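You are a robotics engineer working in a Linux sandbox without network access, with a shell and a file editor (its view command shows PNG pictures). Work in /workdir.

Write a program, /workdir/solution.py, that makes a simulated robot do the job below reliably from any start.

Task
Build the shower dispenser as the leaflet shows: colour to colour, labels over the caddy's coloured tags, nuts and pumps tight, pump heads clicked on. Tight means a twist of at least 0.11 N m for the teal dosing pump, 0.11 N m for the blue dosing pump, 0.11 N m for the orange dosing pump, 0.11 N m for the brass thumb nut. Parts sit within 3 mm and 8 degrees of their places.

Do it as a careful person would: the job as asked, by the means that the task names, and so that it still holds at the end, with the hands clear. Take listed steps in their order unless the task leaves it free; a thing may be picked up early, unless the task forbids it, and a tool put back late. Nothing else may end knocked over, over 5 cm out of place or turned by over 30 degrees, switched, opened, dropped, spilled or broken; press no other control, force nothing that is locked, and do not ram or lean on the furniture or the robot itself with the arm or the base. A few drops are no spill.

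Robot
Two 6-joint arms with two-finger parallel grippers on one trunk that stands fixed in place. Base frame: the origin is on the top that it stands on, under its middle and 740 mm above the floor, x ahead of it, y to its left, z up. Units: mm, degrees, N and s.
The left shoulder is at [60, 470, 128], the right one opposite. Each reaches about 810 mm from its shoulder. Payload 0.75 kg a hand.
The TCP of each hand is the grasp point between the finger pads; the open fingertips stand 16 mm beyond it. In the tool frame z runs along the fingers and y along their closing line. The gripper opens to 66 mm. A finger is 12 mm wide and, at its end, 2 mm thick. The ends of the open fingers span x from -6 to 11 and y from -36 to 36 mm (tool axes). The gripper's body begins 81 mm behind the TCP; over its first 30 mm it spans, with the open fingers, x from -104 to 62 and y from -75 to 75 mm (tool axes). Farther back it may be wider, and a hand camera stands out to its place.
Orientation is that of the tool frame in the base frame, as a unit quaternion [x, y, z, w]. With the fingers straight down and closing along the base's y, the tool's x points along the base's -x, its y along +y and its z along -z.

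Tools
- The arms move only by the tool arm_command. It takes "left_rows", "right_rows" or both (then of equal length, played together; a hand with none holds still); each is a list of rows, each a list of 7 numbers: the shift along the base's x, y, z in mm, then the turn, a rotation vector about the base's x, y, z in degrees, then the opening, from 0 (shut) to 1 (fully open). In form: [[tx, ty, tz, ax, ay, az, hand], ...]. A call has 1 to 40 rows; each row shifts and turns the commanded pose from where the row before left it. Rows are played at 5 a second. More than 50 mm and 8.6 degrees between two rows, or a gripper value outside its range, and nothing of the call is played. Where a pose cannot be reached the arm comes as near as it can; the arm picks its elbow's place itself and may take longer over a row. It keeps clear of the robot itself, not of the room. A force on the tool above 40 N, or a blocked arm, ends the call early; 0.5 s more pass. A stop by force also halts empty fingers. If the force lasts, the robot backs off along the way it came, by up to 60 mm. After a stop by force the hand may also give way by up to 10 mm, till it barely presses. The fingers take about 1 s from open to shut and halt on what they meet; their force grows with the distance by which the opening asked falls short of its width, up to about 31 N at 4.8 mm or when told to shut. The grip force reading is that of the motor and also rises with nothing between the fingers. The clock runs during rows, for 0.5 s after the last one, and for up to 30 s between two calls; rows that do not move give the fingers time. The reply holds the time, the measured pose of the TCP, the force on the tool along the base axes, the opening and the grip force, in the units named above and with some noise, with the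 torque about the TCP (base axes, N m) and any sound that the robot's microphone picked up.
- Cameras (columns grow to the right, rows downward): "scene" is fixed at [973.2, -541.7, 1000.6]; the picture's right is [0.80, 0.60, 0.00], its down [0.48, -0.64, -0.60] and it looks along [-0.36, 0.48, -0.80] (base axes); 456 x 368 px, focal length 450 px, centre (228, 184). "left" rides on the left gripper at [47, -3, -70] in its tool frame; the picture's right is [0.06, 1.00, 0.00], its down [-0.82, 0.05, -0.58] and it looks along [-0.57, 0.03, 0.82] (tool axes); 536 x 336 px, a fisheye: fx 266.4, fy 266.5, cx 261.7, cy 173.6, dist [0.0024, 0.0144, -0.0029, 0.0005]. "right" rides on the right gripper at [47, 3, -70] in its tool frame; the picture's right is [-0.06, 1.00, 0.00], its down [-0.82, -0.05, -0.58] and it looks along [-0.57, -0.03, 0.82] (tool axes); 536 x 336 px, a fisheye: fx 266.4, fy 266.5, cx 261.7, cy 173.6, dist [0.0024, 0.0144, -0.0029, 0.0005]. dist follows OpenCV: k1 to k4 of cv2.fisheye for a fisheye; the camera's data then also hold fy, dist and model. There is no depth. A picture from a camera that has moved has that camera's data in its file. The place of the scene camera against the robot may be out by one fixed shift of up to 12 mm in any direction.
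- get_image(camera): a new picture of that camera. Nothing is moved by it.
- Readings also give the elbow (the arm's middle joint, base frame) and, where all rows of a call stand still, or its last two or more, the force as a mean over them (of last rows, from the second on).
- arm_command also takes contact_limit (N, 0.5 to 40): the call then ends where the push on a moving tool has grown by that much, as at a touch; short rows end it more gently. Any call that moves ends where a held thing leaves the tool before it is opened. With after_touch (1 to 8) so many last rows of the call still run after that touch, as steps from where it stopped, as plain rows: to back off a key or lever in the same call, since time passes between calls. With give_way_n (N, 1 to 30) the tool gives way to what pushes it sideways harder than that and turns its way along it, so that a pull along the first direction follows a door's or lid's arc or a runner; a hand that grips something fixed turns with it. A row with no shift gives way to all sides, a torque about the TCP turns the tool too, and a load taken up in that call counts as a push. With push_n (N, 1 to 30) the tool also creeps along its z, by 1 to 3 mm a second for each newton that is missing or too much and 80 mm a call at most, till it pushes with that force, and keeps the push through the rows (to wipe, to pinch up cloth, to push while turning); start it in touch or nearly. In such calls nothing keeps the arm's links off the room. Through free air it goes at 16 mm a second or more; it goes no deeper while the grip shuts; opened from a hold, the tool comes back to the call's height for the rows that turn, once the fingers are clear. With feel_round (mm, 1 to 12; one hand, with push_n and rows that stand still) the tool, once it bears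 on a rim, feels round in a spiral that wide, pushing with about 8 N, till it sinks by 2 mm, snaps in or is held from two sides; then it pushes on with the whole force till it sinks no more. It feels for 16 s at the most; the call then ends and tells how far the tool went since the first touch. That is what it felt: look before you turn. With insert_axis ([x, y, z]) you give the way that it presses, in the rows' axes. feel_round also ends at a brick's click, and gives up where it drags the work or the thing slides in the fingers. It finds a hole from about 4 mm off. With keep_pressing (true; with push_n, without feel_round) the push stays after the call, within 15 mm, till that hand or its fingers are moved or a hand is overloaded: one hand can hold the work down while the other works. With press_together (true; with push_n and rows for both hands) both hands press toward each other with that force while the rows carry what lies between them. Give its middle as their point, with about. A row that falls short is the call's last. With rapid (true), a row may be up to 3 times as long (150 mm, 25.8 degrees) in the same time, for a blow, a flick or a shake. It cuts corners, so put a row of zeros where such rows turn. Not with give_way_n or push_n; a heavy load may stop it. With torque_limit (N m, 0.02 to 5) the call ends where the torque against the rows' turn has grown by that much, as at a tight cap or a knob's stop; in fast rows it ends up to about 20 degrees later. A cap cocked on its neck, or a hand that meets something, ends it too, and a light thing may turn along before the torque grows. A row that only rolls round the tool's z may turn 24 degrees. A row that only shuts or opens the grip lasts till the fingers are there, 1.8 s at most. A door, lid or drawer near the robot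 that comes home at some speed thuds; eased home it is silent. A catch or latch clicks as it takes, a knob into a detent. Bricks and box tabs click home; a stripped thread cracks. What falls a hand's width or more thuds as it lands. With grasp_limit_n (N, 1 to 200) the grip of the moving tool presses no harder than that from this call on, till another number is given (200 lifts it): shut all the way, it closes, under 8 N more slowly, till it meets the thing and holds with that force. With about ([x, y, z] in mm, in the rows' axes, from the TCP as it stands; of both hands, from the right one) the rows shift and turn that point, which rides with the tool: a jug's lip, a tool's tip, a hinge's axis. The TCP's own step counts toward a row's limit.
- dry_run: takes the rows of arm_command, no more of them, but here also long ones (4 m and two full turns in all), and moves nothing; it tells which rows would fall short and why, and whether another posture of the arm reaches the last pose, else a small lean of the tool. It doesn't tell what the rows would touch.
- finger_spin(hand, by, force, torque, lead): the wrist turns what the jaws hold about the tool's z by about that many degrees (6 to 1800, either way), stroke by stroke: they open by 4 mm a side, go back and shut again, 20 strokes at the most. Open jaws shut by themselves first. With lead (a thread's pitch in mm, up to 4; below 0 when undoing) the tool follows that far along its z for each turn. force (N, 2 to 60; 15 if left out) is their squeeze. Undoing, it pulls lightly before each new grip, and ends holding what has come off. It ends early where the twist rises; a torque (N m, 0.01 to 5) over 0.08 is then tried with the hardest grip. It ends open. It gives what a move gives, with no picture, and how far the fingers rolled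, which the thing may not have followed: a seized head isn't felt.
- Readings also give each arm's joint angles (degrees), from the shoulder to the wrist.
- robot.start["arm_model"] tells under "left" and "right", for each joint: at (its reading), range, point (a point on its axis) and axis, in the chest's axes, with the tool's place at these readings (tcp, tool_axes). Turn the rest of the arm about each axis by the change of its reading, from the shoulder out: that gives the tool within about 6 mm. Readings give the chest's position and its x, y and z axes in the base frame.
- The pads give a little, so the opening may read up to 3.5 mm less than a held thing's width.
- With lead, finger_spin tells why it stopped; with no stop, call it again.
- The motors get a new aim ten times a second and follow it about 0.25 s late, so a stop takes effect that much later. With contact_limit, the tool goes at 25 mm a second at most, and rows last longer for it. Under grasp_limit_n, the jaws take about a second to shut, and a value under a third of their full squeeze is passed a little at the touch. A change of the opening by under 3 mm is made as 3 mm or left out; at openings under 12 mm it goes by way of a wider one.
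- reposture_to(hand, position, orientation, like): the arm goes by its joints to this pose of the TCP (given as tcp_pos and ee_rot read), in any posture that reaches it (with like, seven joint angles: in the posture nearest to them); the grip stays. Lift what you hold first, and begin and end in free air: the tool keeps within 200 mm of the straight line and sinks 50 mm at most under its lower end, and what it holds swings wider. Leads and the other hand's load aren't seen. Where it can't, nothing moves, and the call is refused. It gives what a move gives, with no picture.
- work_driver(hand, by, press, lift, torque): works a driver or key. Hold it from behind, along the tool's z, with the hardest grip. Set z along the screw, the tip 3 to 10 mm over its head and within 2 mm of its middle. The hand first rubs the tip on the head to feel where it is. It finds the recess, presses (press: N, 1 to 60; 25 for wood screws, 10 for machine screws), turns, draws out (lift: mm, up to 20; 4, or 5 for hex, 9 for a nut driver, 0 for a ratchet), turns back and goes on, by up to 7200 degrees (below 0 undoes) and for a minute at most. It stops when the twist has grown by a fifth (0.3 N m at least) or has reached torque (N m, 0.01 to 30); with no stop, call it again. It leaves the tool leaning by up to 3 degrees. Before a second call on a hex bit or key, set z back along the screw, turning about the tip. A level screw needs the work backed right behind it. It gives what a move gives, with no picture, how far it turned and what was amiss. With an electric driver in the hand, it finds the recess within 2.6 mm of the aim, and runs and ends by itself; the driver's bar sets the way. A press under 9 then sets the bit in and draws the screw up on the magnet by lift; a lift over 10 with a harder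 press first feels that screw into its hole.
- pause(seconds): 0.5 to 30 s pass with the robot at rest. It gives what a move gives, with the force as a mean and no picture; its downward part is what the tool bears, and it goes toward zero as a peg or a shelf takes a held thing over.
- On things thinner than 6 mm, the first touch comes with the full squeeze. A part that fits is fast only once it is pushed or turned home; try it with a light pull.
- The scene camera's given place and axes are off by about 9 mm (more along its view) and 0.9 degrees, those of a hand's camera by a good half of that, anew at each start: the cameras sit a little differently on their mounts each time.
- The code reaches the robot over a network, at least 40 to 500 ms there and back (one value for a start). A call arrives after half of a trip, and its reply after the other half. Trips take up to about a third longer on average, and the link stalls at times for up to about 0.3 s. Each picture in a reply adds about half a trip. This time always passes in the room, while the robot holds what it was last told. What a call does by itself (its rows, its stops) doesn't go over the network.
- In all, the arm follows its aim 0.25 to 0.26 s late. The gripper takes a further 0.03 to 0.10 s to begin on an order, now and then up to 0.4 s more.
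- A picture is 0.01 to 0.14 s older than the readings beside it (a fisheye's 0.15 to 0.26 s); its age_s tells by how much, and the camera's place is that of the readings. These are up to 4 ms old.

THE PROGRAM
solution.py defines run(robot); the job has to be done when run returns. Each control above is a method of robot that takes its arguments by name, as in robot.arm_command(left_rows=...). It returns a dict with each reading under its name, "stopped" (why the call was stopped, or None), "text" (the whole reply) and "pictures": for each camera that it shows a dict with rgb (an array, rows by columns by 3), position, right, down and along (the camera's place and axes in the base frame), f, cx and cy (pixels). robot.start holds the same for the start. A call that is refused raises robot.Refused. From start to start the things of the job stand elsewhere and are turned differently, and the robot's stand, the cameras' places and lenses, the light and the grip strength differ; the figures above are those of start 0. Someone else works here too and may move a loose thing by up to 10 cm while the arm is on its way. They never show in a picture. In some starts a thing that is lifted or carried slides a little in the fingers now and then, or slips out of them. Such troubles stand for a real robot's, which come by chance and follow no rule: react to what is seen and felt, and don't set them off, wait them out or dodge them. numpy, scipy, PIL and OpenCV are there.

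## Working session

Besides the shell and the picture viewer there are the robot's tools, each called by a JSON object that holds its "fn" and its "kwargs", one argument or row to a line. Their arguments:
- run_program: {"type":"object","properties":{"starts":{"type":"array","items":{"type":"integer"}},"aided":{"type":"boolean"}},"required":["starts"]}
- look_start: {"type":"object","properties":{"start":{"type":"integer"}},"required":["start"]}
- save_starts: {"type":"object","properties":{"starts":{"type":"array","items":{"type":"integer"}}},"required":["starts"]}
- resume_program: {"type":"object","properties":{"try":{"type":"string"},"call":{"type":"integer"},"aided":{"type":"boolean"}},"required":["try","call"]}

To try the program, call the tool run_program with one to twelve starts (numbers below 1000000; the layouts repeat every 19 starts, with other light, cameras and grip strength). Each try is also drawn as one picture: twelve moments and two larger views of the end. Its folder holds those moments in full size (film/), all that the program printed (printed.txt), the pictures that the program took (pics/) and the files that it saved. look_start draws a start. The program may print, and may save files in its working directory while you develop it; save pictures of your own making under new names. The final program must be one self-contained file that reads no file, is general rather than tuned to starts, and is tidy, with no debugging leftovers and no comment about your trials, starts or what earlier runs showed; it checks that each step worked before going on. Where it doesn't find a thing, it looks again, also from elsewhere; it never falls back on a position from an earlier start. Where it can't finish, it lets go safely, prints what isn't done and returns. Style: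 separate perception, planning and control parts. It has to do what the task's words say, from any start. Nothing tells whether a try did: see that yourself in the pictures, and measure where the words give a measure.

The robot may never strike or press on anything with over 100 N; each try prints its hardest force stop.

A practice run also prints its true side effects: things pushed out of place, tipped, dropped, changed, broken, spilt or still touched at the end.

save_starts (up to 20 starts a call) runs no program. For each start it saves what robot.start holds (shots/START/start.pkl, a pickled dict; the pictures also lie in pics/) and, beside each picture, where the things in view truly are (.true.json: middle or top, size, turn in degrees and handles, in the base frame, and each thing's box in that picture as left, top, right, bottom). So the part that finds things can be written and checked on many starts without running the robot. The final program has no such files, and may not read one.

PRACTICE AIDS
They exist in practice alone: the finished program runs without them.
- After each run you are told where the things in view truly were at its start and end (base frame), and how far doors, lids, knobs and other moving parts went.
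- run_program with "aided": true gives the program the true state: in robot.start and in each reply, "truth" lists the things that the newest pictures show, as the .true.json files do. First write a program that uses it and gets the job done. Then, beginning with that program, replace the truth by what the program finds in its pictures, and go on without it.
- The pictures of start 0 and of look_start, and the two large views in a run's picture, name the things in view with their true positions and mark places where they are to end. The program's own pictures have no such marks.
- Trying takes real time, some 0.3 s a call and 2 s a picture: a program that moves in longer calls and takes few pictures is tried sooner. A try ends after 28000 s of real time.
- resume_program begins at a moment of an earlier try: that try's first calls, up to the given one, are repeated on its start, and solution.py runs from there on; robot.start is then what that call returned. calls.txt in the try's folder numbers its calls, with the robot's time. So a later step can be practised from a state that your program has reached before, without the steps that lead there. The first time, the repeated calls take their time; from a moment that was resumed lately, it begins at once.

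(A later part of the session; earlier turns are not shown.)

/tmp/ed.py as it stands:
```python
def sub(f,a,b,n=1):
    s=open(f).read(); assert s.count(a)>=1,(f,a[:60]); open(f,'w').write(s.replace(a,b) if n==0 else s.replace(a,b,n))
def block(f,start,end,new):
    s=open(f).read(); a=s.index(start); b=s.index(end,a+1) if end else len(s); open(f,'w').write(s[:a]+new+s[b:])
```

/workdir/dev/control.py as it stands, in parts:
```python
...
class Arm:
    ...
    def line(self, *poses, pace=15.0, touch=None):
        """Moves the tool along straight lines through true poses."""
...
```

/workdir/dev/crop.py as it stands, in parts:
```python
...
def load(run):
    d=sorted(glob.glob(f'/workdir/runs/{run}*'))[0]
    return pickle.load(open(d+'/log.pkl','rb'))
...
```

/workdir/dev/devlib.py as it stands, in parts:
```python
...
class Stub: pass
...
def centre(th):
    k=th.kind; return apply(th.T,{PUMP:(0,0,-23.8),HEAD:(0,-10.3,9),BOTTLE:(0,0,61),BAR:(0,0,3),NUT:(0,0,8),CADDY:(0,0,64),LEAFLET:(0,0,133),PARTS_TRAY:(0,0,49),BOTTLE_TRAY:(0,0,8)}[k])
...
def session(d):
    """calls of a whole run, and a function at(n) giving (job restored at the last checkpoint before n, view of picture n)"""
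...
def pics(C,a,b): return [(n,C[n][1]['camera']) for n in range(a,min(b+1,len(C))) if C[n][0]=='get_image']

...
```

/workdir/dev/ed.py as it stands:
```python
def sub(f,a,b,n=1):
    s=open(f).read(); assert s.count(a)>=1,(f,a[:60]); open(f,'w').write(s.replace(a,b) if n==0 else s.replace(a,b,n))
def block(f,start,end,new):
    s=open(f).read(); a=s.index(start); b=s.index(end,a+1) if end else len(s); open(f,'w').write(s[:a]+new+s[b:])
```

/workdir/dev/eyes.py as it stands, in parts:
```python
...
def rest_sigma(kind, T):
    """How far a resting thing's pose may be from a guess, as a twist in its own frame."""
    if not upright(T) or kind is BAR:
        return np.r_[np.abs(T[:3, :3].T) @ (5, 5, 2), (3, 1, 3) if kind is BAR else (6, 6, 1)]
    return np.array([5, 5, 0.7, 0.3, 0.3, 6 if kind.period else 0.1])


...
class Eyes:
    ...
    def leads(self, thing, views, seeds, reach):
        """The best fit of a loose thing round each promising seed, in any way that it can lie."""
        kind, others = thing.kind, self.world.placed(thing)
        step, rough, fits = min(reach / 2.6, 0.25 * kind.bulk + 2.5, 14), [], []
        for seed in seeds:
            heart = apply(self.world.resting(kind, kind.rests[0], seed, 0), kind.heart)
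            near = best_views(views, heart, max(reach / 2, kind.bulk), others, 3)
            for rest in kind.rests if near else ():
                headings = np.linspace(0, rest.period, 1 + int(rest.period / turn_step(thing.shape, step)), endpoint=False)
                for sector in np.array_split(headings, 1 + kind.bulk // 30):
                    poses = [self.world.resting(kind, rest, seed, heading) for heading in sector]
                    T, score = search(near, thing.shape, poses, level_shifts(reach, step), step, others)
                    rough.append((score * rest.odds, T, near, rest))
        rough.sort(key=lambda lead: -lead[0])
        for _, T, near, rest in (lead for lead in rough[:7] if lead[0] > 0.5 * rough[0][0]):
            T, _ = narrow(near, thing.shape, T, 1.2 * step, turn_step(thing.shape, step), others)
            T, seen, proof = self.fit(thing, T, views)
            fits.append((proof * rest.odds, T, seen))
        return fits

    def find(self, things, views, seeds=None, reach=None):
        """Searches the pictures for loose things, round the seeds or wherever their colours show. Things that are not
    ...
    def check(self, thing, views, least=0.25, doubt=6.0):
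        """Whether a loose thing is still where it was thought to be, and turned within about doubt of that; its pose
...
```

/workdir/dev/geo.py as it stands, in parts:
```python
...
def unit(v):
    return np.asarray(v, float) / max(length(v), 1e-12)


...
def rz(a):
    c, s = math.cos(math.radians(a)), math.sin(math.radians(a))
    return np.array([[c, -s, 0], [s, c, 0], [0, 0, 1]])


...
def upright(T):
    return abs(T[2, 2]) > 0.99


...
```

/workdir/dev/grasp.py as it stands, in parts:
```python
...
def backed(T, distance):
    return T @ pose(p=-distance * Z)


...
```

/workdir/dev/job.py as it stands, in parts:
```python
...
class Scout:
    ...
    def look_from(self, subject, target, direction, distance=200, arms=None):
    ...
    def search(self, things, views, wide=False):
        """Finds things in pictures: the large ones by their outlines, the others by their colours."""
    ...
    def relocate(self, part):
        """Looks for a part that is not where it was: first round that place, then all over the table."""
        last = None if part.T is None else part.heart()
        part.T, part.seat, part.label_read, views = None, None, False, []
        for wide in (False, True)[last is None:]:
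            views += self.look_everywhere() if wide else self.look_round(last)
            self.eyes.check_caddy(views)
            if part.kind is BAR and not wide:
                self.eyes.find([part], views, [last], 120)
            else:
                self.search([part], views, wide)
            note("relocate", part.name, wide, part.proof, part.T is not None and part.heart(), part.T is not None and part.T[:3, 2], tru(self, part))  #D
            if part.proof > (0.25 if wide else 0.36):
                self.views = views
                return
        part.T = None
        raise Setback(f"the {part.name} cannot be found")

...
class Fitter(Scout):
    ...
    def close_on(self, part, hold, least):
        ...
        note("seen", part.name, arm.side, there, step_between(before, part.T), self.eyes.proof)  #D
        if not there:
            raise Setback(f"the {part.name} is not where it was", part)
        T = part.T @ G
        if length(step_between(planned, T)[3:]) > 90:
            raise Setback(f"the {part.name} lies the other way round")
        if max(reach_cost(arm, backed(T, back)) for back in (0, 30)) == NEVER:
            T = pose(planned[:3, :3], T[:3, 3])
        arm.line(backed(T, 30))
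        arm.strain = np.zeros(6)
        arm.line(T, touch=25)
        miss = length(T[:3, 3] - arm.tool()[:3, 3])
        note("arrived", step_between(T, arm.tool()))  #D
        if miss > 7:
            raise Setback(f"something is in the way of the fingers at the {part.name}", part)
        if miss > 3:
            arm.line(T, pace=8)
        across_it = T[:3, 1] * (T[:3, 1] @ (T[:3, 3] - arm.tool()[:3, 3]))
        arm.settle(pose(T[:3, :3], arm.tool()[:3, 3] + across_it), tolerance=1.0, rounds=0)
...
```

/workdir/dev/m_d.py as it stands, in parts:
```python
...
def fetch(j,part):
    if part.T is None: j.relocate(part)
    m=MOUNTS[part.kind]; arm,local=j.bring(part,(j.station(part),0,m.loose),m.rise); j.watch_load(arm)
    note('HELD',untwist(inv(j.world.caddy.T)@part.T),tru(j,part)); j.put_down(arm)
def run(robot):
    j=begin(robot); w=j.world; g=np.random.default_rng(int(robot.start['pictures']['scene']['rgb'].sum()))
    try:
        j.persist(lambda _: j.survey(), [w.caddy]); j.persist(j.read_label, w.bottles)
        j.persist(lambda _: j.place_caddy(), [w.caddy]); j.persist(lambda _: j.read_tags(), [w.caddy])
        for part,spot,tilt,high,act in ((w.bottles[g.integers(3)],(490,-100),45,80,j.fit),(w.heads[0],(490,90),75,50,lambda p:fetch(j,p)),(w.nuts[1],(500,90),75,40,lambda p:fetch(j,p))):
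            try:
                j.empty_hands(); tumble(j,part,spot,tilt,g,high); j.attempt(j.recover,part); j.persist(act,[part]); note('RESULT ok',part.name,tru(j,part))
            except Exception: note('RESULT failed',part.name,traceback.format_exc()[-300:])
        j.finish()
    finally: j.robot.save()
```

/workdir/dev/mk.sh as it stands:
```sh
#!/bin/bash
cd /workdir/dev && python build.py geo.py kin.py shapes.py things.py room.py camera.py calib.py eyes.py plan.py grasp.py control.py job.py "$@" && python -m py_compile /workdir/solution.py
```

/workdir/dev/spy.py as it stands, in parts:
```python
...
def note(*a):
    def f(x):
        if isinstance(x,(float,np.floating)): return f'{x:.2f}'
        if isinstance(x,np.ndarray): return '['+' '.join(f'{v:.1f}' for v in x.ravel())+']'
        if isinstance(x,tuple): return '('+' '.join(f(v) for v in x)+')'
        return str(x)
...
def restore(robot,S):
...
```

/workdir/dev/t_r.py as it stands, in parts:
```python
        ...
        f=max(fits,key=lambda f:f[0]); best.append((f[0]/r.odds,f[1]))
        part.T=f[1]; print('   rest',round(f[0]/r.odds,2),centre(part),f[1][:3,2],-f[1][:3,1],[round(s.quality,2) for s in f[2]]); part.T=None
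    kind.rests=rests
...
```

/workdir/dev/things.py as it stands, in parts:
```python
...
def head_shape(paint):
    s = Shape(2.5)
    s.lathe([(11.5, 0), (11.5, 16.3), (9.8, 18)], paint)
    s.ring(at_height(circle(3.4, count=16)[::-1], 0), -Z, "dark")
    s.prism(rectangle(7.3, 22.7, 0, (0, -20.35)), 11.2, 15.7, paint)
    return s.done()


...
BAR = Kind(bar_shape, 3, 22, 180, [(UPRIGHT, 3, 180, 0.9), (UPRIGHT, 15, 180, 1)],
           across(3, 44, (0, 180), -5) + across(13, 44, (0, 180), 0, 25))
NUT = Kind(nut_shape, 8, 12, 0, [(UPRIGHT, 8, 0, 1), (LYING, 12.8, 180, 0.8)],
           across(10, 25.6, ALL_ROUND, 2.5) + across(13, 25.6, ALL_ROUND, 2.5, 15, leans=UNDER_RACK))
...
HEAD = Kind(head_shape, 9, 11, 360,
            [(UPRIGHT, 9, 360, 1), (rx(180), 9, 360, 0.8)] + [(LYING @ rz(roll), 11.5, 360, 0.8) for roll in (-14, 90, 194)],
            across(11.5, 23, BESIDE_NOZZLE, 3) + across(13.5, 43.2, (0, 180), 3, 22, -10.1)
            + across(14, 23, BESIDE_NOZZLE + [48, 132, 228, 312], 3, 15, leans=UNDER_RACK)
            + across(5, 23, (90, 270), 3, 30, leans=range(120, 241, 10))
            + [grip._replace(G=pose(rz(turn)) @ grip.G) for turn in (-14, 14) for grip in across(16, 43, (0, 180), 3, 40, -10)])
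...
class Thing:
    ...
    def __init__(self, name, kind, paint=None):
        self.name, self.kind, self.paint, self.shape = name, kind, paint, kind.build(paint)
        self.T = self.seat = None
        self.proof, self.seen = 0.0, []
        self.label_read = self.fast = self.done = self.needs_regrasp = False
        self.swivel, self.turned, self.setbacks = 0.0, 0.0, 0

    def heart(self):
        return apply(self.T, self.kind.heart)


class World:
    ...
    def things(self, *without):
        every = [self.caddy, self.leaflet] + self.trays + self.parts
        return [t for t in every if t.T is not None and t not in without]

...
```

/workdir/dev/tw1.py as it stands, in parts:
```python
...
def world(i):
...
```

```bash
cd /workdir/dev && sed -i 's/circle(3.4, count=16)/circle(3.4, sides=16)/' things.py && sed -i "s/^tile(ims,7).save.*/tile(ims,7)/; s/\[round(s.quality,2) for s in f\[2\]\]/round(np.mean([s.quality for s in f[2]] or [0]),2)/" t_r.py && (python t_r.py > /tmp/o1.txt 2>&1 &) ; cat > t_r2.py <<'E'
from devlib import *
import sys
for run in sys.argv[1:]:
    C,at=session(run); ck=min(int(f.split('_')[-1][:-4]) for f in glob.glob(f'/workdir/runs/{run}/ck_*'))
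    r=Stub(); r.start=C[0][2]; j=spy.restore(r,pickle.load(open(f'/workdir/runs/{run}/ck_{ck}.pkl','rb')))
    V=[at(n,j)[1] for n,_ in pics(C,1,45)]
    out=[]
    for part in j.world.heads+j.world.nuts:
        if part.T is None: continue
        T0=part.T; c=part.heart(); part.T=None; kind=part.kind; rests=kind.rests; b=[]
        for rr in rests:
            kind.rests=[rr]; fits=j.eyes.leads(part,V,[c],0.9*kind.bulk); f=max(fits,key=lambda f:f[0]); b.append((f[0]/rr.odds,np.mean([s.quality for s in f[2]] or [0])))
        kind.rests=rests; part.T=T0; b=np.array(b); k=1+b[1:,0].argmax()
        out.append(f"{part.name[:3]} {b[0,0]:.2f} r{k} {b[k,0]/b[0,0]:.2f} q{b[k,1]/b[0,1]:.2f}")
    print(run,' | '.join(out),flush=True)
E
time python t_r2.py 039_start1996 039_start2001 039_start2003 039_start2006 040_start2017 040_start2018 040_start2019 040_start2023 046_start3007 046_start3008 046_start3010 036_start401 036_start406 036_start409 036_start411; cut -c1-110 /tmp/o1.txt
```

```text
039_start1996 tea 0.72 r1 0.77 q0.70 | blu 0.65 r2 0.69 q0.59 | ora 0.53 r1 0.86 q0.72 | fir 0.79 r1 0.91 q0.99 | sec 0.65 r1 0.95 q0.97
039_start2001 tea 0.71 r1 0.76 q0.73 | blu 0.66 r1 0.75 q0.72 | ora 0.63 r2 0.87 q0.79 | fir 0.71 r1 0.94 q0.95 | sec 0.75 r1 0.96 q0.99
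039_start2003 tea 0.73 r4 0.71 q0.62 | blu 0.72 r4 0.71 q0.78 | ora 0.64 r2 0.81 q0.63 | fir 0.72 r1 0.97 q0.98 | sec 0.80 r1 0.94 q0.99
039_start2006 tea 0.72 r4 0.81 q0.65 | blu 0.68 r1 0.66 q0.72 | ora 0.63 r1 0.77 q0.72 | fir 0.72 r1 0.95 q0.98 | sec 0.79 r1 0.94 q0.96
040_start2017 tea 0.68 r4 0.81 q0.62 | blu 0.64 r1 0.67 q0.70 | ora 0.72 r1 0.73 q0.71 | fir 0.78 r1 0.95 q0.95 | sec 0.74 r1 0.92 q0.97
040_start2018 tea 0.68 r4 0.86 q0.75 | blu 0.70 r1 0.69 q0.74 | ora 0.62 r2 0.91 q0.70 | fir 0.76 r1 0.94 q1.00 | sec 0.75 r1 0.90 q0.99
040_start2019 tea 0.71 r1 0.79 q0.62 | blu 0.72 r1 0.72 q0.69 | ora 0.65 r1 0.78 q0.74 | fir 0.79 r1 0.82 q0.97 | sec 0.66 r1 0.84 q0.94
040_start2023 tea 0.67 r4 0.78 q0.60 | blu 0.70 r2 0.70 q0.68 | ora 0.65 r1 0.76 q0.71 | fir 0.67 r1 0.96 q0.97 | sec 0.81 r1 0.94 q1.01
046_start3007 tea 0.68 r1 0.79 q0.64 | blu 0.68 r1 0.72 q0.68 | ora 0.56 r1 0.82 q0.74 | fir 0.79 r1 0.85 q0.97 | sec 0.64 r1 0.93 q0.96
046_start3008 tea 0.70 r4 0.63 q0.64 | blu 0.55 r1 0.72 q0.74 | ora 0.56 r2 0.79 q0.65 | fir 0.80 r1 0.94 q0.91 | sec 0.78 r1 0.95 q0.99
046_start3010 tea 0.70 r1 0.79 q0.68 | blu 0.70 r1 0.71 q0.75 | ora 0.67 r4 0.81 q0.88 | fir 0.78 r1 0.93 q0.98 | sec 0.74 r1 0.94 q1.01
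036_start401 tea 0.68 r1 0.78 q0.67 | blu 0.64 r1 0.72 q0.72 | ora 0.61 r1 0.80 q0.74 | fir 0.75 r1 0.86 q0.93 | sec 0.70 r1 0.92 q0.97
036_start406 tea 0.71 r1 0.72 q0.69 | blu 0.68 r4 0.82 q0.70 | ora 0.65 r1 0.72 q0.75 | fir 0.71 r1 0.92 q0.96 | sec 0.74 r1 0.98 q0.98
036_start409 tea 0.69 r4 0.88 q0.68 | blu 0.52 r2 0.76 q0.69 | ora 0.34 r4 0.84 q0.72 | fir 0.79 r1 0.93 q0.98 | sec 0.76 r1 0.95 q0.98
036_start411 tea 0.65 r4 0.69 q0.72 | blu 0.65 r2 0.82 q0.69 | ora 0.63 r2 0.83 q0.66 | fir 0.76 r1 0.92 q0.99 | sec 0.80 r1 0.96 q0.95
046_start3007 teal pump head [477.0, 153.0, 9.0] 3.0 180 [23.0, 44.0, 18.0]
   rest 0.65 [477.9 154.4   8.9] [-0.  0.  1.] [-0.2  1.  -0. ] 0.85
   rest 0.7 [478.8 154.6   8.5] [ 0.  0. -1.] [-0.1  1.   0. ] 0.93
   rest 0.36 [475.7 154.4  14.6] [ 1.   0.3 -0.1] [-0.3  0.9 -0.2] 0.7
   rest 0.36 [479.2 147.6  20.4] [-0.8  0.5 -0.1] [-0.1  0.1  1. ] 0.54
   rest 0.62 [483.1 153.8   1.4] [-1.   0.1  0.1] [ 0.1  1.  -0.2] 0.7
046_start3008 teal pump head [407.0, 40.0, 9.0] 54.0 180 [23.0, 44.0, 18.0]
   rest 0.59 [400.8  44.    9.3] [0. 0. 1.] [-0.7  0.7 -0. ] 0.91
   rest 0.67 [400.2  42.    8.3] [-0. -0. -1.] [-0.8  0.6  0. ] 0.93
   rest 0.47 [399.5  40.6   7.9] [0.3 0.9 0.3] [-0.9  0.4 -0.3] 0.87
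   rest 0.39 [406.7  36.7  20.4] [-0.2  1.   0. ] [-0.1 -0.   1. ] 0.63
   rest 0.43 [402.5  42.2   4.7] [-0.7 -0.7  0. ] [-0.7  0.7 -0.3] 0.62
046_start3010 teal pump head [484.0, 70.0, 9.0] 64.0 90 [23.0, 44.0, 18.0]
   rest 0.44 [483.2  68.3   9.1] [0. 0. 1.] [ 0.5  0.9 -0. ] 0.77
   rest 0.31 [484.3  67.9   9. ] [ 0. -0. -1.] [ 0.6  0.8 -0. ] 0.57
   rest 0.46 [485.6  64.4  -0.9] [ 0.9 -0.5 -0.1] [ 0.4  0.9 -0.2] 0.79
   rest 0.38 [476.2  59.5  20.6] [-0.9  0.5 -0.1] [-0.1  0.   1. ] 0.67
   rest 0.36 [485.2  65.4   7. ] [-0.7  0.7  0.1] [ 0.7  0.7 -0.2] 0.72
046_start3007 second nut [573.0, 159.0, 13.0] 35.0 86 [26.0, 26.0, 16.0]
   rest 0.55 [579.3 160.7   7.8] [-0. -0.  1.] [-0.3 -1.  -0. ] 0.85
   rest 0.6 [577.3 161.2  10.5] [ 0.7 -0.7 -0.2] [0.7 0.7 0. ] 0.85
046_start3008 second nut [494.0, 160.0, 13.0] -23.0 86 [26.0, 26.0, 16.0]
   rest 0.47 [487.5 163.7   7.9] [-0.  0.  1.] [-0.1 -1.   0. ] 0.78
   rest 0.71 [487.3 163.   12.7] [ 0.9 -0.4  0.1] [ 0.4  0.9 -0. ] 0.98
046_start3010 second nut [558.0, 169.0, 13.0] 49.0 86 [26.0, 26.0, 16.0]
   rest 0.58 [559.5 166.7   8.1] [-0.  0.  1.] [-0. -1.  0.] 0.84
   rest 0.66 [558.5 167.1  10.5] [ 0.8 -0.6 -0.2] [0.6 0.8 0. ] 0.97
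real	0m56.092s
user	0m54.183s
sys	0m1.249s
```

```bash
cd /workdir/dev && grep -n -A26 "^def vantage" plan.py grasp.py | cut -d- -f3- | cut -c1-135; grep -n -A16 "^def fuse" calib.py camera.py | cut -d- -f3-; grep -n -A3 "^def upright" *.py | head -5; for s in 3007 3008 3010; do ./lg 046_start$s 140 260 | grep -E " seen | gripped" | cut -c1-120; done
```

```text
plan.py:113:def vantage(arms, world, subject, target, direction, distance):
    """An arm and joint angles from which its camera has a free sight of a target on the subject, from about this
    direction. None if there are none."""
    room, others, best = Room(world.placed()), world.placed(subject), (NEVER, None, None)
    near = [(shape, inv(T)) for shape, T in others if length(apply(T, shape.middle) - target) < shape.radius + distance]
    points = target + 12 * np.array([X, -X, Y, -Y, Z])
    for arm in arms:
        options = []
        for posture in itertools.product((-15, 0, 15, 30, 50), range(-40, 41, 20), range(-150, 151, 30), (-35, 0, 35)):
            T = looking_at(arm, target, distance, *posture)
            eye = apply(T, arm.model.mount()[:3, 3])
            off = angle_between(eye - target, direction)
            if off < 50 and reach_cost(arm, T) < NEVER:
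                hidden = sum(shape.hides(apply(back, eye), apply(back, points)).sum() for shape, back in near)
                options.append((off + 0.1 * abs(posture[3]) + 12 * hidden, T))
        best = min(best, (*best_stand(arm, room, options), arm), key=lambda option: option[0])
    return None if best[0] == NEVER else (best[2], best[1])


def lookouts(arm, world, view, hover, points):
    """A few choices of tool poses near the hover from which the camera, past fingers and load, sees most of what lies
    round these points of the caddy. Where they are several, each choice has a pose on either side of them."""
    whole, room = world.assembly(), Room(world.placed(arm.load))
    load = [(arm.load.shape, inv(arm.model.mount()) @ arm.grip)]
    worth = np.array([np.exp(-np.linalg.norm(whole.points - point, axis=1) / 25) + 0.03 / len(points) ** 2 for point in points])

    def blindness(T):
calib.py:91:def fuse(guess, sigma, sightings):
    """The pose of a thing, believed to lie within sigma of the guess, from sightings by cameras of known place."""
    T, prior = guess, precision(sigma)
    equations = [s.equations(*s.view.doubt) for s in sightings]
    for tolerance in (100, 10, 4, 4):
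        H, g = prior.copy(), prior @ untwist(inv(guess) @ T)
        for s, (A, b) in zip(sightings, equations):
            r = A @ untwist(inv(s.view.camera @ s.T) @ T) - b
            s.misfit = length(r)
            weight = 1 / (1 + r @ r / tolerance ** 2)
            H, g = H + weight * A.T @ A, g + weight * A.T @ r
        T = T @ twist(-np.linalg.solve(H, g))
    return T
geo.py:98:def upright(T):
geo.py-99-    return abs(T[2, 2]) > 0.99
geo.py-100-
geo.py-101-
#157 seen teal pump head left True [0.3 -0.6 -0.5 0.1 0.1 -0.1] 0.65
#160 gripped [-0.2 -0.6 -1.3 0.2 0.1 0.1] 21.90 23
#177 seen teal pump head left True [-0.1 -0.1 0.4 0.0 -0.0 -5.9] 0.61
#181 gripped [-0.1 1.0 -0.9 0.1 -0.1 0.0] 22.10 23
#196 seen second nut left True [-0.1 0.5 -0.2 -0.1 0.2 0.0] 0.70
#199 gripped [0.3 -1.3 -2.1 -0.2 -0.1 0.1] 23.40 25.60
#216 seen second nut left False [0.0 0.0 0.0 0.0 0.0 0.0] 0.00
#227 seen second nut left False [0.0 0.0 0.0 0.0 0.0 0.0] 0.00
#238 seen second nut left False [0.0 0.0 0.0 0.0 0.0 0.0] 0.00
#251 seen second nut left True [-6.4 5.7 -0.1 -0.1 0.0 0.0] 0.34
#255 gripped [-0.5 -2.3 -2.8 -0.0 -0.2 -0.3] 15.40 25.60
#158 seen teal pump head left True [-0.2 -0.2 -0.6 -0.0 0.0 0.3] 0.71
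#162 gripped [-1.5 0.8 -2.8 0.3 0.4 0.1] 21.80 23
#180 seen teal pump head right True [-1.4 1.4 -0.2 -0.2 -0.5 -51.5] 0.45
#183 gripped [0.7 1.3 1.5 0.3 -0.1 -0.0] 21.40 23
#194 seen teal pump head right True [1.1 -0.8 -0.3 0.1 -0.3 -15.6] 0.72
#197 gripped [0.0 0.6 0.9 0.1 -0.2 0.2] 21.80 23
#212 seen second nut left True [-0.7 -0.1 -0.1 0.3 -0.1 0.0] 0.69
#218 gripped [-3.9 -3.6 -2.4 0.1 0.4 -0.2] 23.10 25.60
#235 seen second nut left True [-0.8 0.5 0.5 -0.5 -0.7 -0.4] 0.69
#238 gripped [1.3 -0.3 0.8 -0.6 -0.4 -0.1] 24.80 25.60
#250 seen second nut right True [0.2 0.0 -0.1 1.7 -0.1 -1.5] 0.64
#253 gripped [0.6 1.5 2.2 0.1 -0.1 -0.0] 24.80 25.60
#140 gripped [-0.2 0.6 -1.5 0.1 -0.0 0.4] 22.00 23
#158 seen teal pump head right False [0.0 0.0 0.0 0.0 0.0 0.0] 0.00
#170 seen teal pump head right False [0.0 0.0 0.0 0.0 0.0 0.0] 0.00
#182 seen teal pump head right False [0.0 0.0 0.0 0.0 0.0 0.0] 0.00
#194 seen teal pump head right False [0.0 0.0 0.0 0.0 0.0 0.0] 0.00
#206 seen teal pump head right False [0.0 0.0 0.0 0.0 0.0 0.0] 0.00
#217 seen second nut left True [-0.4 -0.3 -0.1 -0.0 -0.1 0.0] 0.72
#221 gripped [-0.4 -0.4 -2.3 -0.1 -0.1 -0.0] 24.50 25.60
#238 seen second nut left False [0.0 0.0 0.0 0.0 0.0 0.0] 0.00
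#249 seen second nut left True [-5.4 4.4 -0.2 0.2 -0.1 0.0] 0.40
#252 gripped [0.4 0.1 -0.8 0.2 0.1 -0.0] 15.40 25.60
```

```bash
cd /workdir/dev && cat > e_r.py <<'E'
from ed import *
sub('things.py','''        self.label_read = self.fast = self.done = self.needs_regrasp = False
''','''        self.label_read = self.handled = self.needs_regrasp = self.fast = self.done = False
''',1)
sub('eyes.py','''    if not upright(T) or kind is BAR:
        return np.r_[np.abs(T[:3, :3].T) @ (5, 5, 2), (3, 1, 3) if kind is BAR else (6, 6, 1)]
''','''    if not upright(T) and kind in (NUT, HEAD):
        return np.r_[np.abs(T[:3, :3].T) @ (4, 4, 0.5), np.abs(T[:3, :3].T) @ (2, 2, 6)]
    if not upright(T) or kind is BAR:
        return np.r_[np.abs(T[:3, :3].T) @ (5, 5, 2), (3, 1, 3) if kind is BAR else (6, 6, 1)]
''',1)
sub('eyes.py','''        """The best fit of a loose thing round each promising seed, in any way that it can lie."""
''','''        """The best fit of a loose thing round each promising seed, in any way that it can lie. One that has been handled
        may have fallen, so its ways to lie are about equally likely."""
''',1)
sub('eyes.py','''            for rest in kind.rests if near else ():
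                headings''','''            for rest in kind.rests if near else ():
                odds = rest.odds ** (0.2 if thing.handled and kind in (NUT, HEAD) else 1)
                headings''',1)
sub('eyes.py','rough.append((score * rest.odds, T, near, rest))','rough.append((score * odds, T, near, odds))',1)
sub('eyes.py','for _, T, near, rest in (lead','for _, T, near, odds in (lead',1)
sub('eyes.py','fits.append((proof * rest.odds, T, seen))','fits.append((proof * odds, T, seen))',1)
sub('eyes.py','One that has been handled\n        may have fallen','A nut or head that has been\n        handled may have fallen',1)
sub('job.py','''        arm.line(backed(T, 30))
        arm.strain = np.zeros(6)
''','''        arm.line(backed(T, 30))
        arm.strain, part.handled = np.zeros(6), True
''',1)
sub('job.py','''                self.search([part], views, wide)
            note("relocate"''','''                self.search([part], views, wide)
            if part.T is not None and part.handled and part.kind in (NUT, HEAD):
                views += self.look_from(part, part.heart(), unit(Z + 0.3 * rz(120 * part.setbacks) @ X), 170)
                self.eyes.find([part], views, [part.heart()])
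            note("relocate"''',1)
sub('job.py','''first round that place, then all over the table."""''','''first round that place, then all over the table. A small one that
        may have fallen is then seen from close by, to tell how it lies."""''',1)
E
python e_r.py && cat > t_r3.py <<'E'
from devlib import *
CASES=[('046_start3007',168,175,177,'teal pump head'),('046_start3008',170,177,180,'teal pump head'),('046_start3010',148,155,158,'teal pump head'),
('046_start3007',207,214,216,'second nut'),('046_start3008',226,233,235,'second nut'),('046_start3010',229,236,238,'second nut'),('046_start3010',257,264,266,'second nut')]
S={}
for run,a,b,c,name in CASES:
    if run not in S: S[run]=session(run)
    C,at=S[run]; ns=[n for n,_ in pics(C,a,b)][:4]
    j,_=at(ns[0]); V=[at(n,j)[1] for n in ns]
    for p in j.world.things(): p.handled=False
    part=next(p for p in j.world.parts if p.name==name); part.T=None; part.handled=True
    j.search([part],V); print(run,name,'\n   far  ',round(part.proof,2),centre(part),part.T[:3,2],-part.T[:3,1],[round(float(f[0]),2) for f in sorted(j.eyes.fits,key=lambda f:-f[0])[:3]])
    n=pics(C,c-1,c+1)[0][0]; v=at(n,j)[1]
    j.eyes.find([part],V+[v],[part.heart()]); print('   close',round(part.proof,2),centre(part),part.T[:3,2],-part.T[:3,1],[round(float(f[0]),2) for f in sorted(j.eyes.fits,key=lambda f:-f[0])[:3]])
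    print('   check',j.eyes.check(part,[v]),round(j.eyes.proof,2),centre(part),part.T[:3,2])
E
python t_r3.py
```

```text
046_start3007 teal pump head 
   far   0.67 [478.9 154.6   8.5] [ 0.  0. -1.] [-0.1  1.   0. ] [0.67, 0.65, 0.55]
   close 0.7 [479.2 154.5   7.6] [ 0. -0. -1.] [-0.1  1.  -0. ] [0.7, 0.59, 0.51]
   check True 0.7 [479.2 154.5   6.7] [ 0.  0. -1.]
046_start3008 teal pump head 
   far   0.64 [400.2  42.    8.3] [-0. -0. -1.] [-0.8  0.6 -0. ] [0.64, 0.59, 0.42]
   close 0.62 [399.6  43.1   8.1] [-0. -0. -1.] [-0.8  0.6  0. ] [0.62, 0.54, 0.44]
   check True 0.6 [397.5  47.7   6.9] [-0. -0. -1.]
046_start3010 teal pump head 
   far   0.44 [483.2  68.3   9.1] [0. 0. 1.] [ 0.5  0.9 -0. ] [0.44, 0.41, 0.35]
   close 0.48 [481.8  67.3   9.2] [ 0.9 -0.5  0. ] [ 0.5  0.9 -0.3] [0.48, 0.38, 0.37]
   check True 0.67 [481.4  68.9   3. ] [ 0.9 -0.4  0. ]
046_start3007 second nut 
   far   0.56 [576.6 161.2  11.8] [ 0.8 -0.6 -0.1] [ 0.6  0.8 -0. ] [0.56, 0.55]
   close 0.58 [575.7 161.9  12.4] [ 0.7 -0.8 -0.1] [ 0.8  0.7 -0. ] [0.58, 0.55]
   check True 0.47 [575.1 162.2  12. ] [ 0.6 -0.8 -0. ]
046_start3008 second nut 
   far   0.68 [487.2 162.9  13.2] [ 0.9 -0.4  0.1] [ 0.4  0.9 -0. ] [0.68, 0.48]
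   close 0.69 [486.8 163.2  13.3] [ 0.9 -0.4  0.1] [ 0.4  0.9 -0. ] [0.69, 0.51]
   check True 0.69 [486.4 163.3  13.4] [ 0.9 -0.4  0.1]
046_start3010 second nut 
   far   0.63 [558.1 167.1  11.5] [ 0.8 -0.6 -0.1] [0.6 0.8 0. ] [0.63, 0.58]
   close 0.62 [557.3 167.6  12. ] [ 0.8 -0.6 -0.1] [ 0.6  0.8 -0. ] [0.62, 0.44]
   check True 0.65 [556.9 168.   11.9] [ 0.8 -0.7 -0.1]
046_start3010 second nut 
   far   0.63 [555.8 168.5  11.2] [ 0.5 -0.8 -0.2] [0.8 0.5 0. ] [0.63, 0.61]
   close 0.63 [555.2 169.3  12. ] [ 0.5 -0.9 -0.1] [0.9 0.5 0. ] [0.63, 0.49]
   check True 0.64 [555.1 169.6  12.3] [ 0.5 -0.9 -0.1]
```

```bash
cd /workdir/dev && python - <<'E'
from ed import *
sub('eyes.py','''        return np.r_[np.abs(T[:3, :3].T) @ (4, 4, 0.5), np.abs(T[:3, :3].T) @ (2, 2, 6)]
''','''        return np.linalg.norm(np.vstack([T[:3, :3].T * (3, 3, 0.4), T[:3, :3].T * (2, 2, 6)]), axis=1)
''',1)
sub('m_d.py','''((w.bottles[g.integers(3)],(490,-100),45,80,j.fit),(w.heads[0],(490,90),75,50,lambda p:fetch(j,p)),''','''((w.heads[1],(490,-60),75,50,lambda p:fetch(j,p)),(w.heads[2],(490,90),75,50,lambda p:fetch(j,p)),''',1)
E
python t_r3.py | grep -v far && ./mk.sh spy.py m_d.py
```

```text
046_start3007 teal pump head 
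   close 0.7 [479.2 154.5   7.6] [ 0. -0. -1.] [-0.1  1.  -0. ] [0.7, 0.59, 0.49]
   check True 0.7 [479.2 154.5   6.7] [ 0.  0. -1.]
046_start3008 teal pump head 
   close 0.62 [399.6  43.1   8.1] [-0. -0. -1.] [-0.8  0.6  0. ] [0.62, 0.54, 0.42]
   check True 0.6 [397.5  47.7   6.9] [-0. -0. -1.]
046_start3010 teal pump head 
   close 0.47 [482.3  68.2   7.8] [ 0.9 -0.4  0. ] [ 0.4  0.9 -0.2] [0.47, 0.38, 0.37]
   check True 0.61 [481.4  68.7   6.8] [ 0.9 -0.4  0. ]
046_start3007 second nut 
   close 0.58 [575.7 161.9  12.4] [ 0.6 -0.8 -0.1] [ 0.8  0.6 -0. ] [0.58, 0.55]
   check True 0.47 [575.2 162.2  12.3] [ 0.6 -0.8 -0. ]
046_start3008 second nut 
   close 0.69 [486.8 163.1  13.3] [ 0.9 -0.4  0.1] [ 0.4  0.9 -0. ] [0.69, 0.51]
   check True 0.69 [486.5 163.3  13.4] [ 0.9 -0.4  0.1]
046_start3010 second nut 
   close 0.64 [557.2 167.5  12.5] [ 0.8 -0.7 -0. ] [0.7 0.8 0. ] [0.64, 0.44]
   check True 0.65 [557.  167.9  12.2] [ 0.8 -0.7 -0.1]
046_start3010 second nut 
   close 0.62 [555.3 169.2  12. ] [ 0.5 -0.9 -0.1] [ 0.9  0.5 -0. ] [0.62, 0.49]
   check True 0.64 [555.1 169.6  12.3] [ 0.5 -0.9 -0.1]
```

{"fn": "run_program", "kwargs": {
  "starts": [3007,3008,3010],
  "aided": true
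}}

```text
start 3007: the program ran to its end; ended at 642 s after 257 calls; force stops 0; side effects: none; picture: runs/047_start3007/film.png
truly, at the start (base frame, mm): dispenser caddy middle [489.0, -8.0, 64.0], turned 99.0 degrees; teal pump bottle middle [600.0, -311.0, 65.0], turned 93.0 degrees; blue pump bottle middle [503.0, -314.0, 65.0], turned -174.0 degrees; orange pump bottle middle [437.0, -319.0, 65.0], turned 93.0 degrees; locking bar middle [537.0, -434.0, 19.0], turned -177.0 degrees; teal dosing pump middle [560.0, 438.0, 19.0], turned 79.0 degrees; teal pump head middle [484.0, 258.0, 13.0], turned 75.0 degrees; blue dosing pump middle [370.0, 410.0, 19.0], turned -162.0 degrees; blue pump head middle [455.0, 337.0, 13.0], turned -48.0 degrees; orange dosing pump middle [584.0, 215.0, 20.0], turned 151.0 degrees; orange pump head middle [498.0, 418.0, 13.0], turned 166.0 degrees; brass thumb nut middle [558.0, 264.0, 12.0], turned 75.0 degrees; brass thumb nut middle [579.0, 342.0, 12.0], turned 75.0 degrees; dispenser leaflet middle [204.0, 15.0, 133.0], turned 89.0 degrees; pump parts tray middle [496.0, 323.0, 49.0], turned 75.0 degrees; pump bottle tray middle [533.0, -364.0, 8.0], turned 93.0 degrees
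truly, at the end (base frame, mm): dispenser caddy middle [357.0, 23.0, 64.0], turned 89.0 degrees; teal pump bottle middle [600.0, -311.0, 65.0], turned 93.0 degrees; blue pump bottle middle [503.0, -314.0, 65.0], turned -174.0 degrees; orange pump bottle middle [437.0, -319.0, 65.0], turned 93.0 degrees; locking bar middle [537.0, -434.0, 19.0], turned -177.0 degrees; teal dosing pump middle [561.0, 435.0, 20.0], turned 7.0 degrees; teal pump head middle [488.0, 254.0, 13.0], turned 76.0 degrees; blue dosing pump middle [373.0, 404.0, 20.0], turned 114.0 degrees; blue pump head middle [583.0, -60.0, 9.0], turned -108.0 degrees; orange dosing pump middle [590.0, 213.0, 20.0], turned 152.0 degrees; orange pump head middle [469.0, 343.0, 13.0], turned 169.0 degrees; brass thumb nut middle [534.0, 169.0, 13.0], turned -27.0 degrees; brass thumb nut middle [582.0, 339.0, 12.0], turned 76.0 degrees; pump parts tray middle [500.0, 319.0, 49.0], turned 76.0 degrees; pump bottle tray middle [533.0, -364.0, 8.0], turned 93.0 degrees
Setback: there is no way to take the blue pump head to its place.
Setback: there is no way to take the blue pump head to its place.
Setback: there is no way to take the blue pump head to its place.
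Setback: there is no way to take the blue pump head to its place.
Setback: there is no way to take the blue pump head to its place.
Setback: something is in the way of the fingers at the second nut.
Setback: something is in the way of the fingers at the second nut.
Setback: something is in the way of the fingers at the second nut.
Setback: something is in the way of the fingers at the second nut.
Setback: something is in the way of the fingers at the second nut.
Not done: teal bottle, blue bottle, orange bottle, locking bar, teal pump, blue pump, orange pump, teal pump head, blue pump head, orange pump head, first nut, second nut.

start 3008: the program ran to its end; ended at 919 s after 358 calls; force stops 0; side effects: none; picture: runs/047_start3008/film.png
truly, at the start (base frame, mm): dispenser caddy middle [462.0, -5.0, 64.0], turned 104.0 degrees; teal pump bottle middle [565.0, -292.0, 65.0], turned 107.0 degrees; blue pump bottle middle [499.0, -313.0, 65.0], turned 25.0 degrees; orange pump bottle middle [408.0, -339.0, 65.0], turned 107.0 degrees; locking bar middle [533.0, -427.0, 19.0], turned -163.0 degrees; teal dosing pump middle [332.0, 174.0, 15.0], turned 108.0 degrees; teal pump head middle [515.0, 254.0, 13.0], turned 90.0 degrees; blue dosing pump middle [499.0, 475.0, 15.0], turned -174.0 degrees; blue pump head middle [501.0, 314.0, 13.0], turned 143.0 degrees; orange dosing pump middle [459.0, 143.0, 15.0], turned 1.0 degrees; orange pump head middle [536.0, 411.0, 13.0], turned 90.0 degrees; brass thumb nut middle [585.0, 280.0, 12.0], turned 90.0 degrees; brass thumb nut middle [585.0, 360.0, 12.0], turned 90.0 degrees; pump parts tray middle [510.0, 320.0, 49.0], turned 90.0 degrees; dispenser leaflet middle [171.0, -22.0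, 133.0], turned 87.0 degrees; pump bottle tray middle [513.0, -360.0, 8.0], turned 107.0 degrees
truly, at the end (base frame, mm): dispenser caddy middle [335.0, 25.0, 64.0], turned 90.0 degrees; teal pump bottle middle [565.0, -292.0, 65.0], turned 107.0 degrees; blue pump bottle middle [499.0, -313.0, 65.0], turned 25.0 degrees; orange pump bottle middle [408.0, -339.0, 65.0], turned 107.0 degrees; locking bar middle [533.0, -427.0, 19.0], turned -163.0 degrees; teal dosing pump middle [298.0, 258.0, 16.0], turned 21.0 degrees; teal pump head middle [515.0, 254.0, 13.0], turned 90.0 degrees; blue dosing pump middle [499.0, 475.0, 15.0], turned -174.0 degrees; blue pump head middle [460.0, -25.0, 9.0], turned 52.0 degrees; orange dosing pump middle [554.0, 100.0, 15.0], turned 90.0 degrees; orange pump head middle [309.0, -171.0, 9.0], turned -179.0 degrees; brass thumb nut middle [585.0, 280.0, 12.0], turned 90.0 degrees; brass thumb nut middle [304.0, -538.0, 8.0], turned 104.0 degrees; pump parts tray middle [510.0, 320.0, 49.0], turned 90.0 degrees; pump bottle tray middle [513.0, -360.0, 8.0], turned 107.0 degrees
Setback: the teal pump is not where it was.
Setback: there is no way to take the blue pump head to its place.
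Setback: there is no way to take the blue pump head to its place.
Setback: there is no way to take the blue pump head to its place.
Setback: there is no way to take the blue pump head to its place.
Setback: there is no way to take the blue pump head to its place.
Setback: the second nut did not stay where it was put.
Setback: the second nut cannot be found.
Not done: teal bottle, blue bottle, orange bottle, locking bar, teal pump, blue pump, orange pump, teal pump head, blue pump head, orange pump head, first nut, second nut.

start 3010: the program ran to its end; ended at 789 s after 284 calls; force stops 0; side effects: none; picture: runs/047_start3010/film.png
truly, at the start (base frame, mm): dispenser caddy middle [449.0, -5.0, 64.0], turned 77.0 degrees; teal pump bottle middle [612.0, -295.0, 65.0], turned 82.0 degrees; blue pump bottle middle [531.0, -284.0, 65.0], turned 82.0 degrees; orange pump bottle middle [450.0, -272.0, 65.0], turned 82.0 degrees; locking bar middle [526.0, -404.0, 19.0], turned 172.0 degrees; teal dosing pump middle [684.0, 80.0, 15.0], turned 77.0 degrees; teal pump head middle [530.0, 260.0, 13.0], turned 92.0 degrees; blue dosing pump middle [653.0, 395.0, 19.0], turned -25.0 degrees; blue pump head middle [474.0, 358.0, 13.0], turned -18.0 degrees; orange dosing pump middle [538.0, 449.0, 15.0], turned 44.0 degrees; orange pump head middle [525.0, 392.0, 13.0], turned 92.0 degrees; brass thumb nut middle [598.0, 288.0, 12.0], turned 92.0 degrees; brass thumb nut middle [596.0, 368.0, 12.0], turned 92.0 degrees; pump parts tray middle [522.0, 326.0, 49.0], turned 92.0 degrees; pump bottle tray middle [536.0, -335.0, 8.0], turned 82.0 degrees; dispenser leaflet middle [191.0, -53.0, 133.0], turned 97.0 degrees
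truly, at the end (base frame, mm): dispenser caddy middle [349.0, 27.0, 64.0], turned 90.0 degrees; teal pump bottle middle [612.0, -295.0, 65.0], turned 82.0 degrees; blue pump bottle middle [531.0, -284.0, 65.0], turned 82.0 degrees; orange pump bottle middle [450.0, -272.0, 65.0], turned 82.0 degrees; locking bar middle [526.0, -404.0, 19.0], turned 172.0 degrees; teal dosing pump middle [684.0, 80.0, 15.0], turned 77.0 degrees; teal pump head middle [530.0, 260.0, 13.0], turned 92.0 degrees; blue dosing pump middle [652.0, 396.0, 20.0], turned -88.0 degrees; blue pump head middle [592.0, 9.0, 9.0], turned -137.0 degrees; orange dosing pump middle [538.0, 449.0, 15.0], turned 44.0 degrees; orange pump head middle [570.0, 134.0, 9.0], turned -59.0 degrees; brass thumb nut middle [305.0, -534.0, 13.0], turned 126.0 degrees; brass thumb nut middle [596.0, 368.0, 12.0], turned 92.0 degrees; pump parts tray middle [522.0, 326.0, 49.0], turned 92.0 degrees; pump bottle tray middle [536.0, -335.0, 8.0], turned 82.0 degrees
Setback: there is no way to take the blue pump head to its place.
Setback: there is no way to take the blue pump head to its place.
Setback: there is no way to take the blue pump head to its place.
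Setback: there is no way to take the blue pump head to its place.
Setback: there is no way to take the blue pump head to its place.
Setback: there is no way to take the orange pump head to its place.
Setback: there is no way to take the orange pump head to its place.
Setback: there is no way to take the orange pump head to its place.
Setback: there is no way to take the orange pump head to its place.
Setback: there is no way to take the orange pump head to its place.
Not done: teal bottle, blue bottle, orange bottle, locking bar, teal pump, blue pump, orange pump, teal pump head, blue pump head, orange pump head, first nut, second nut.
```

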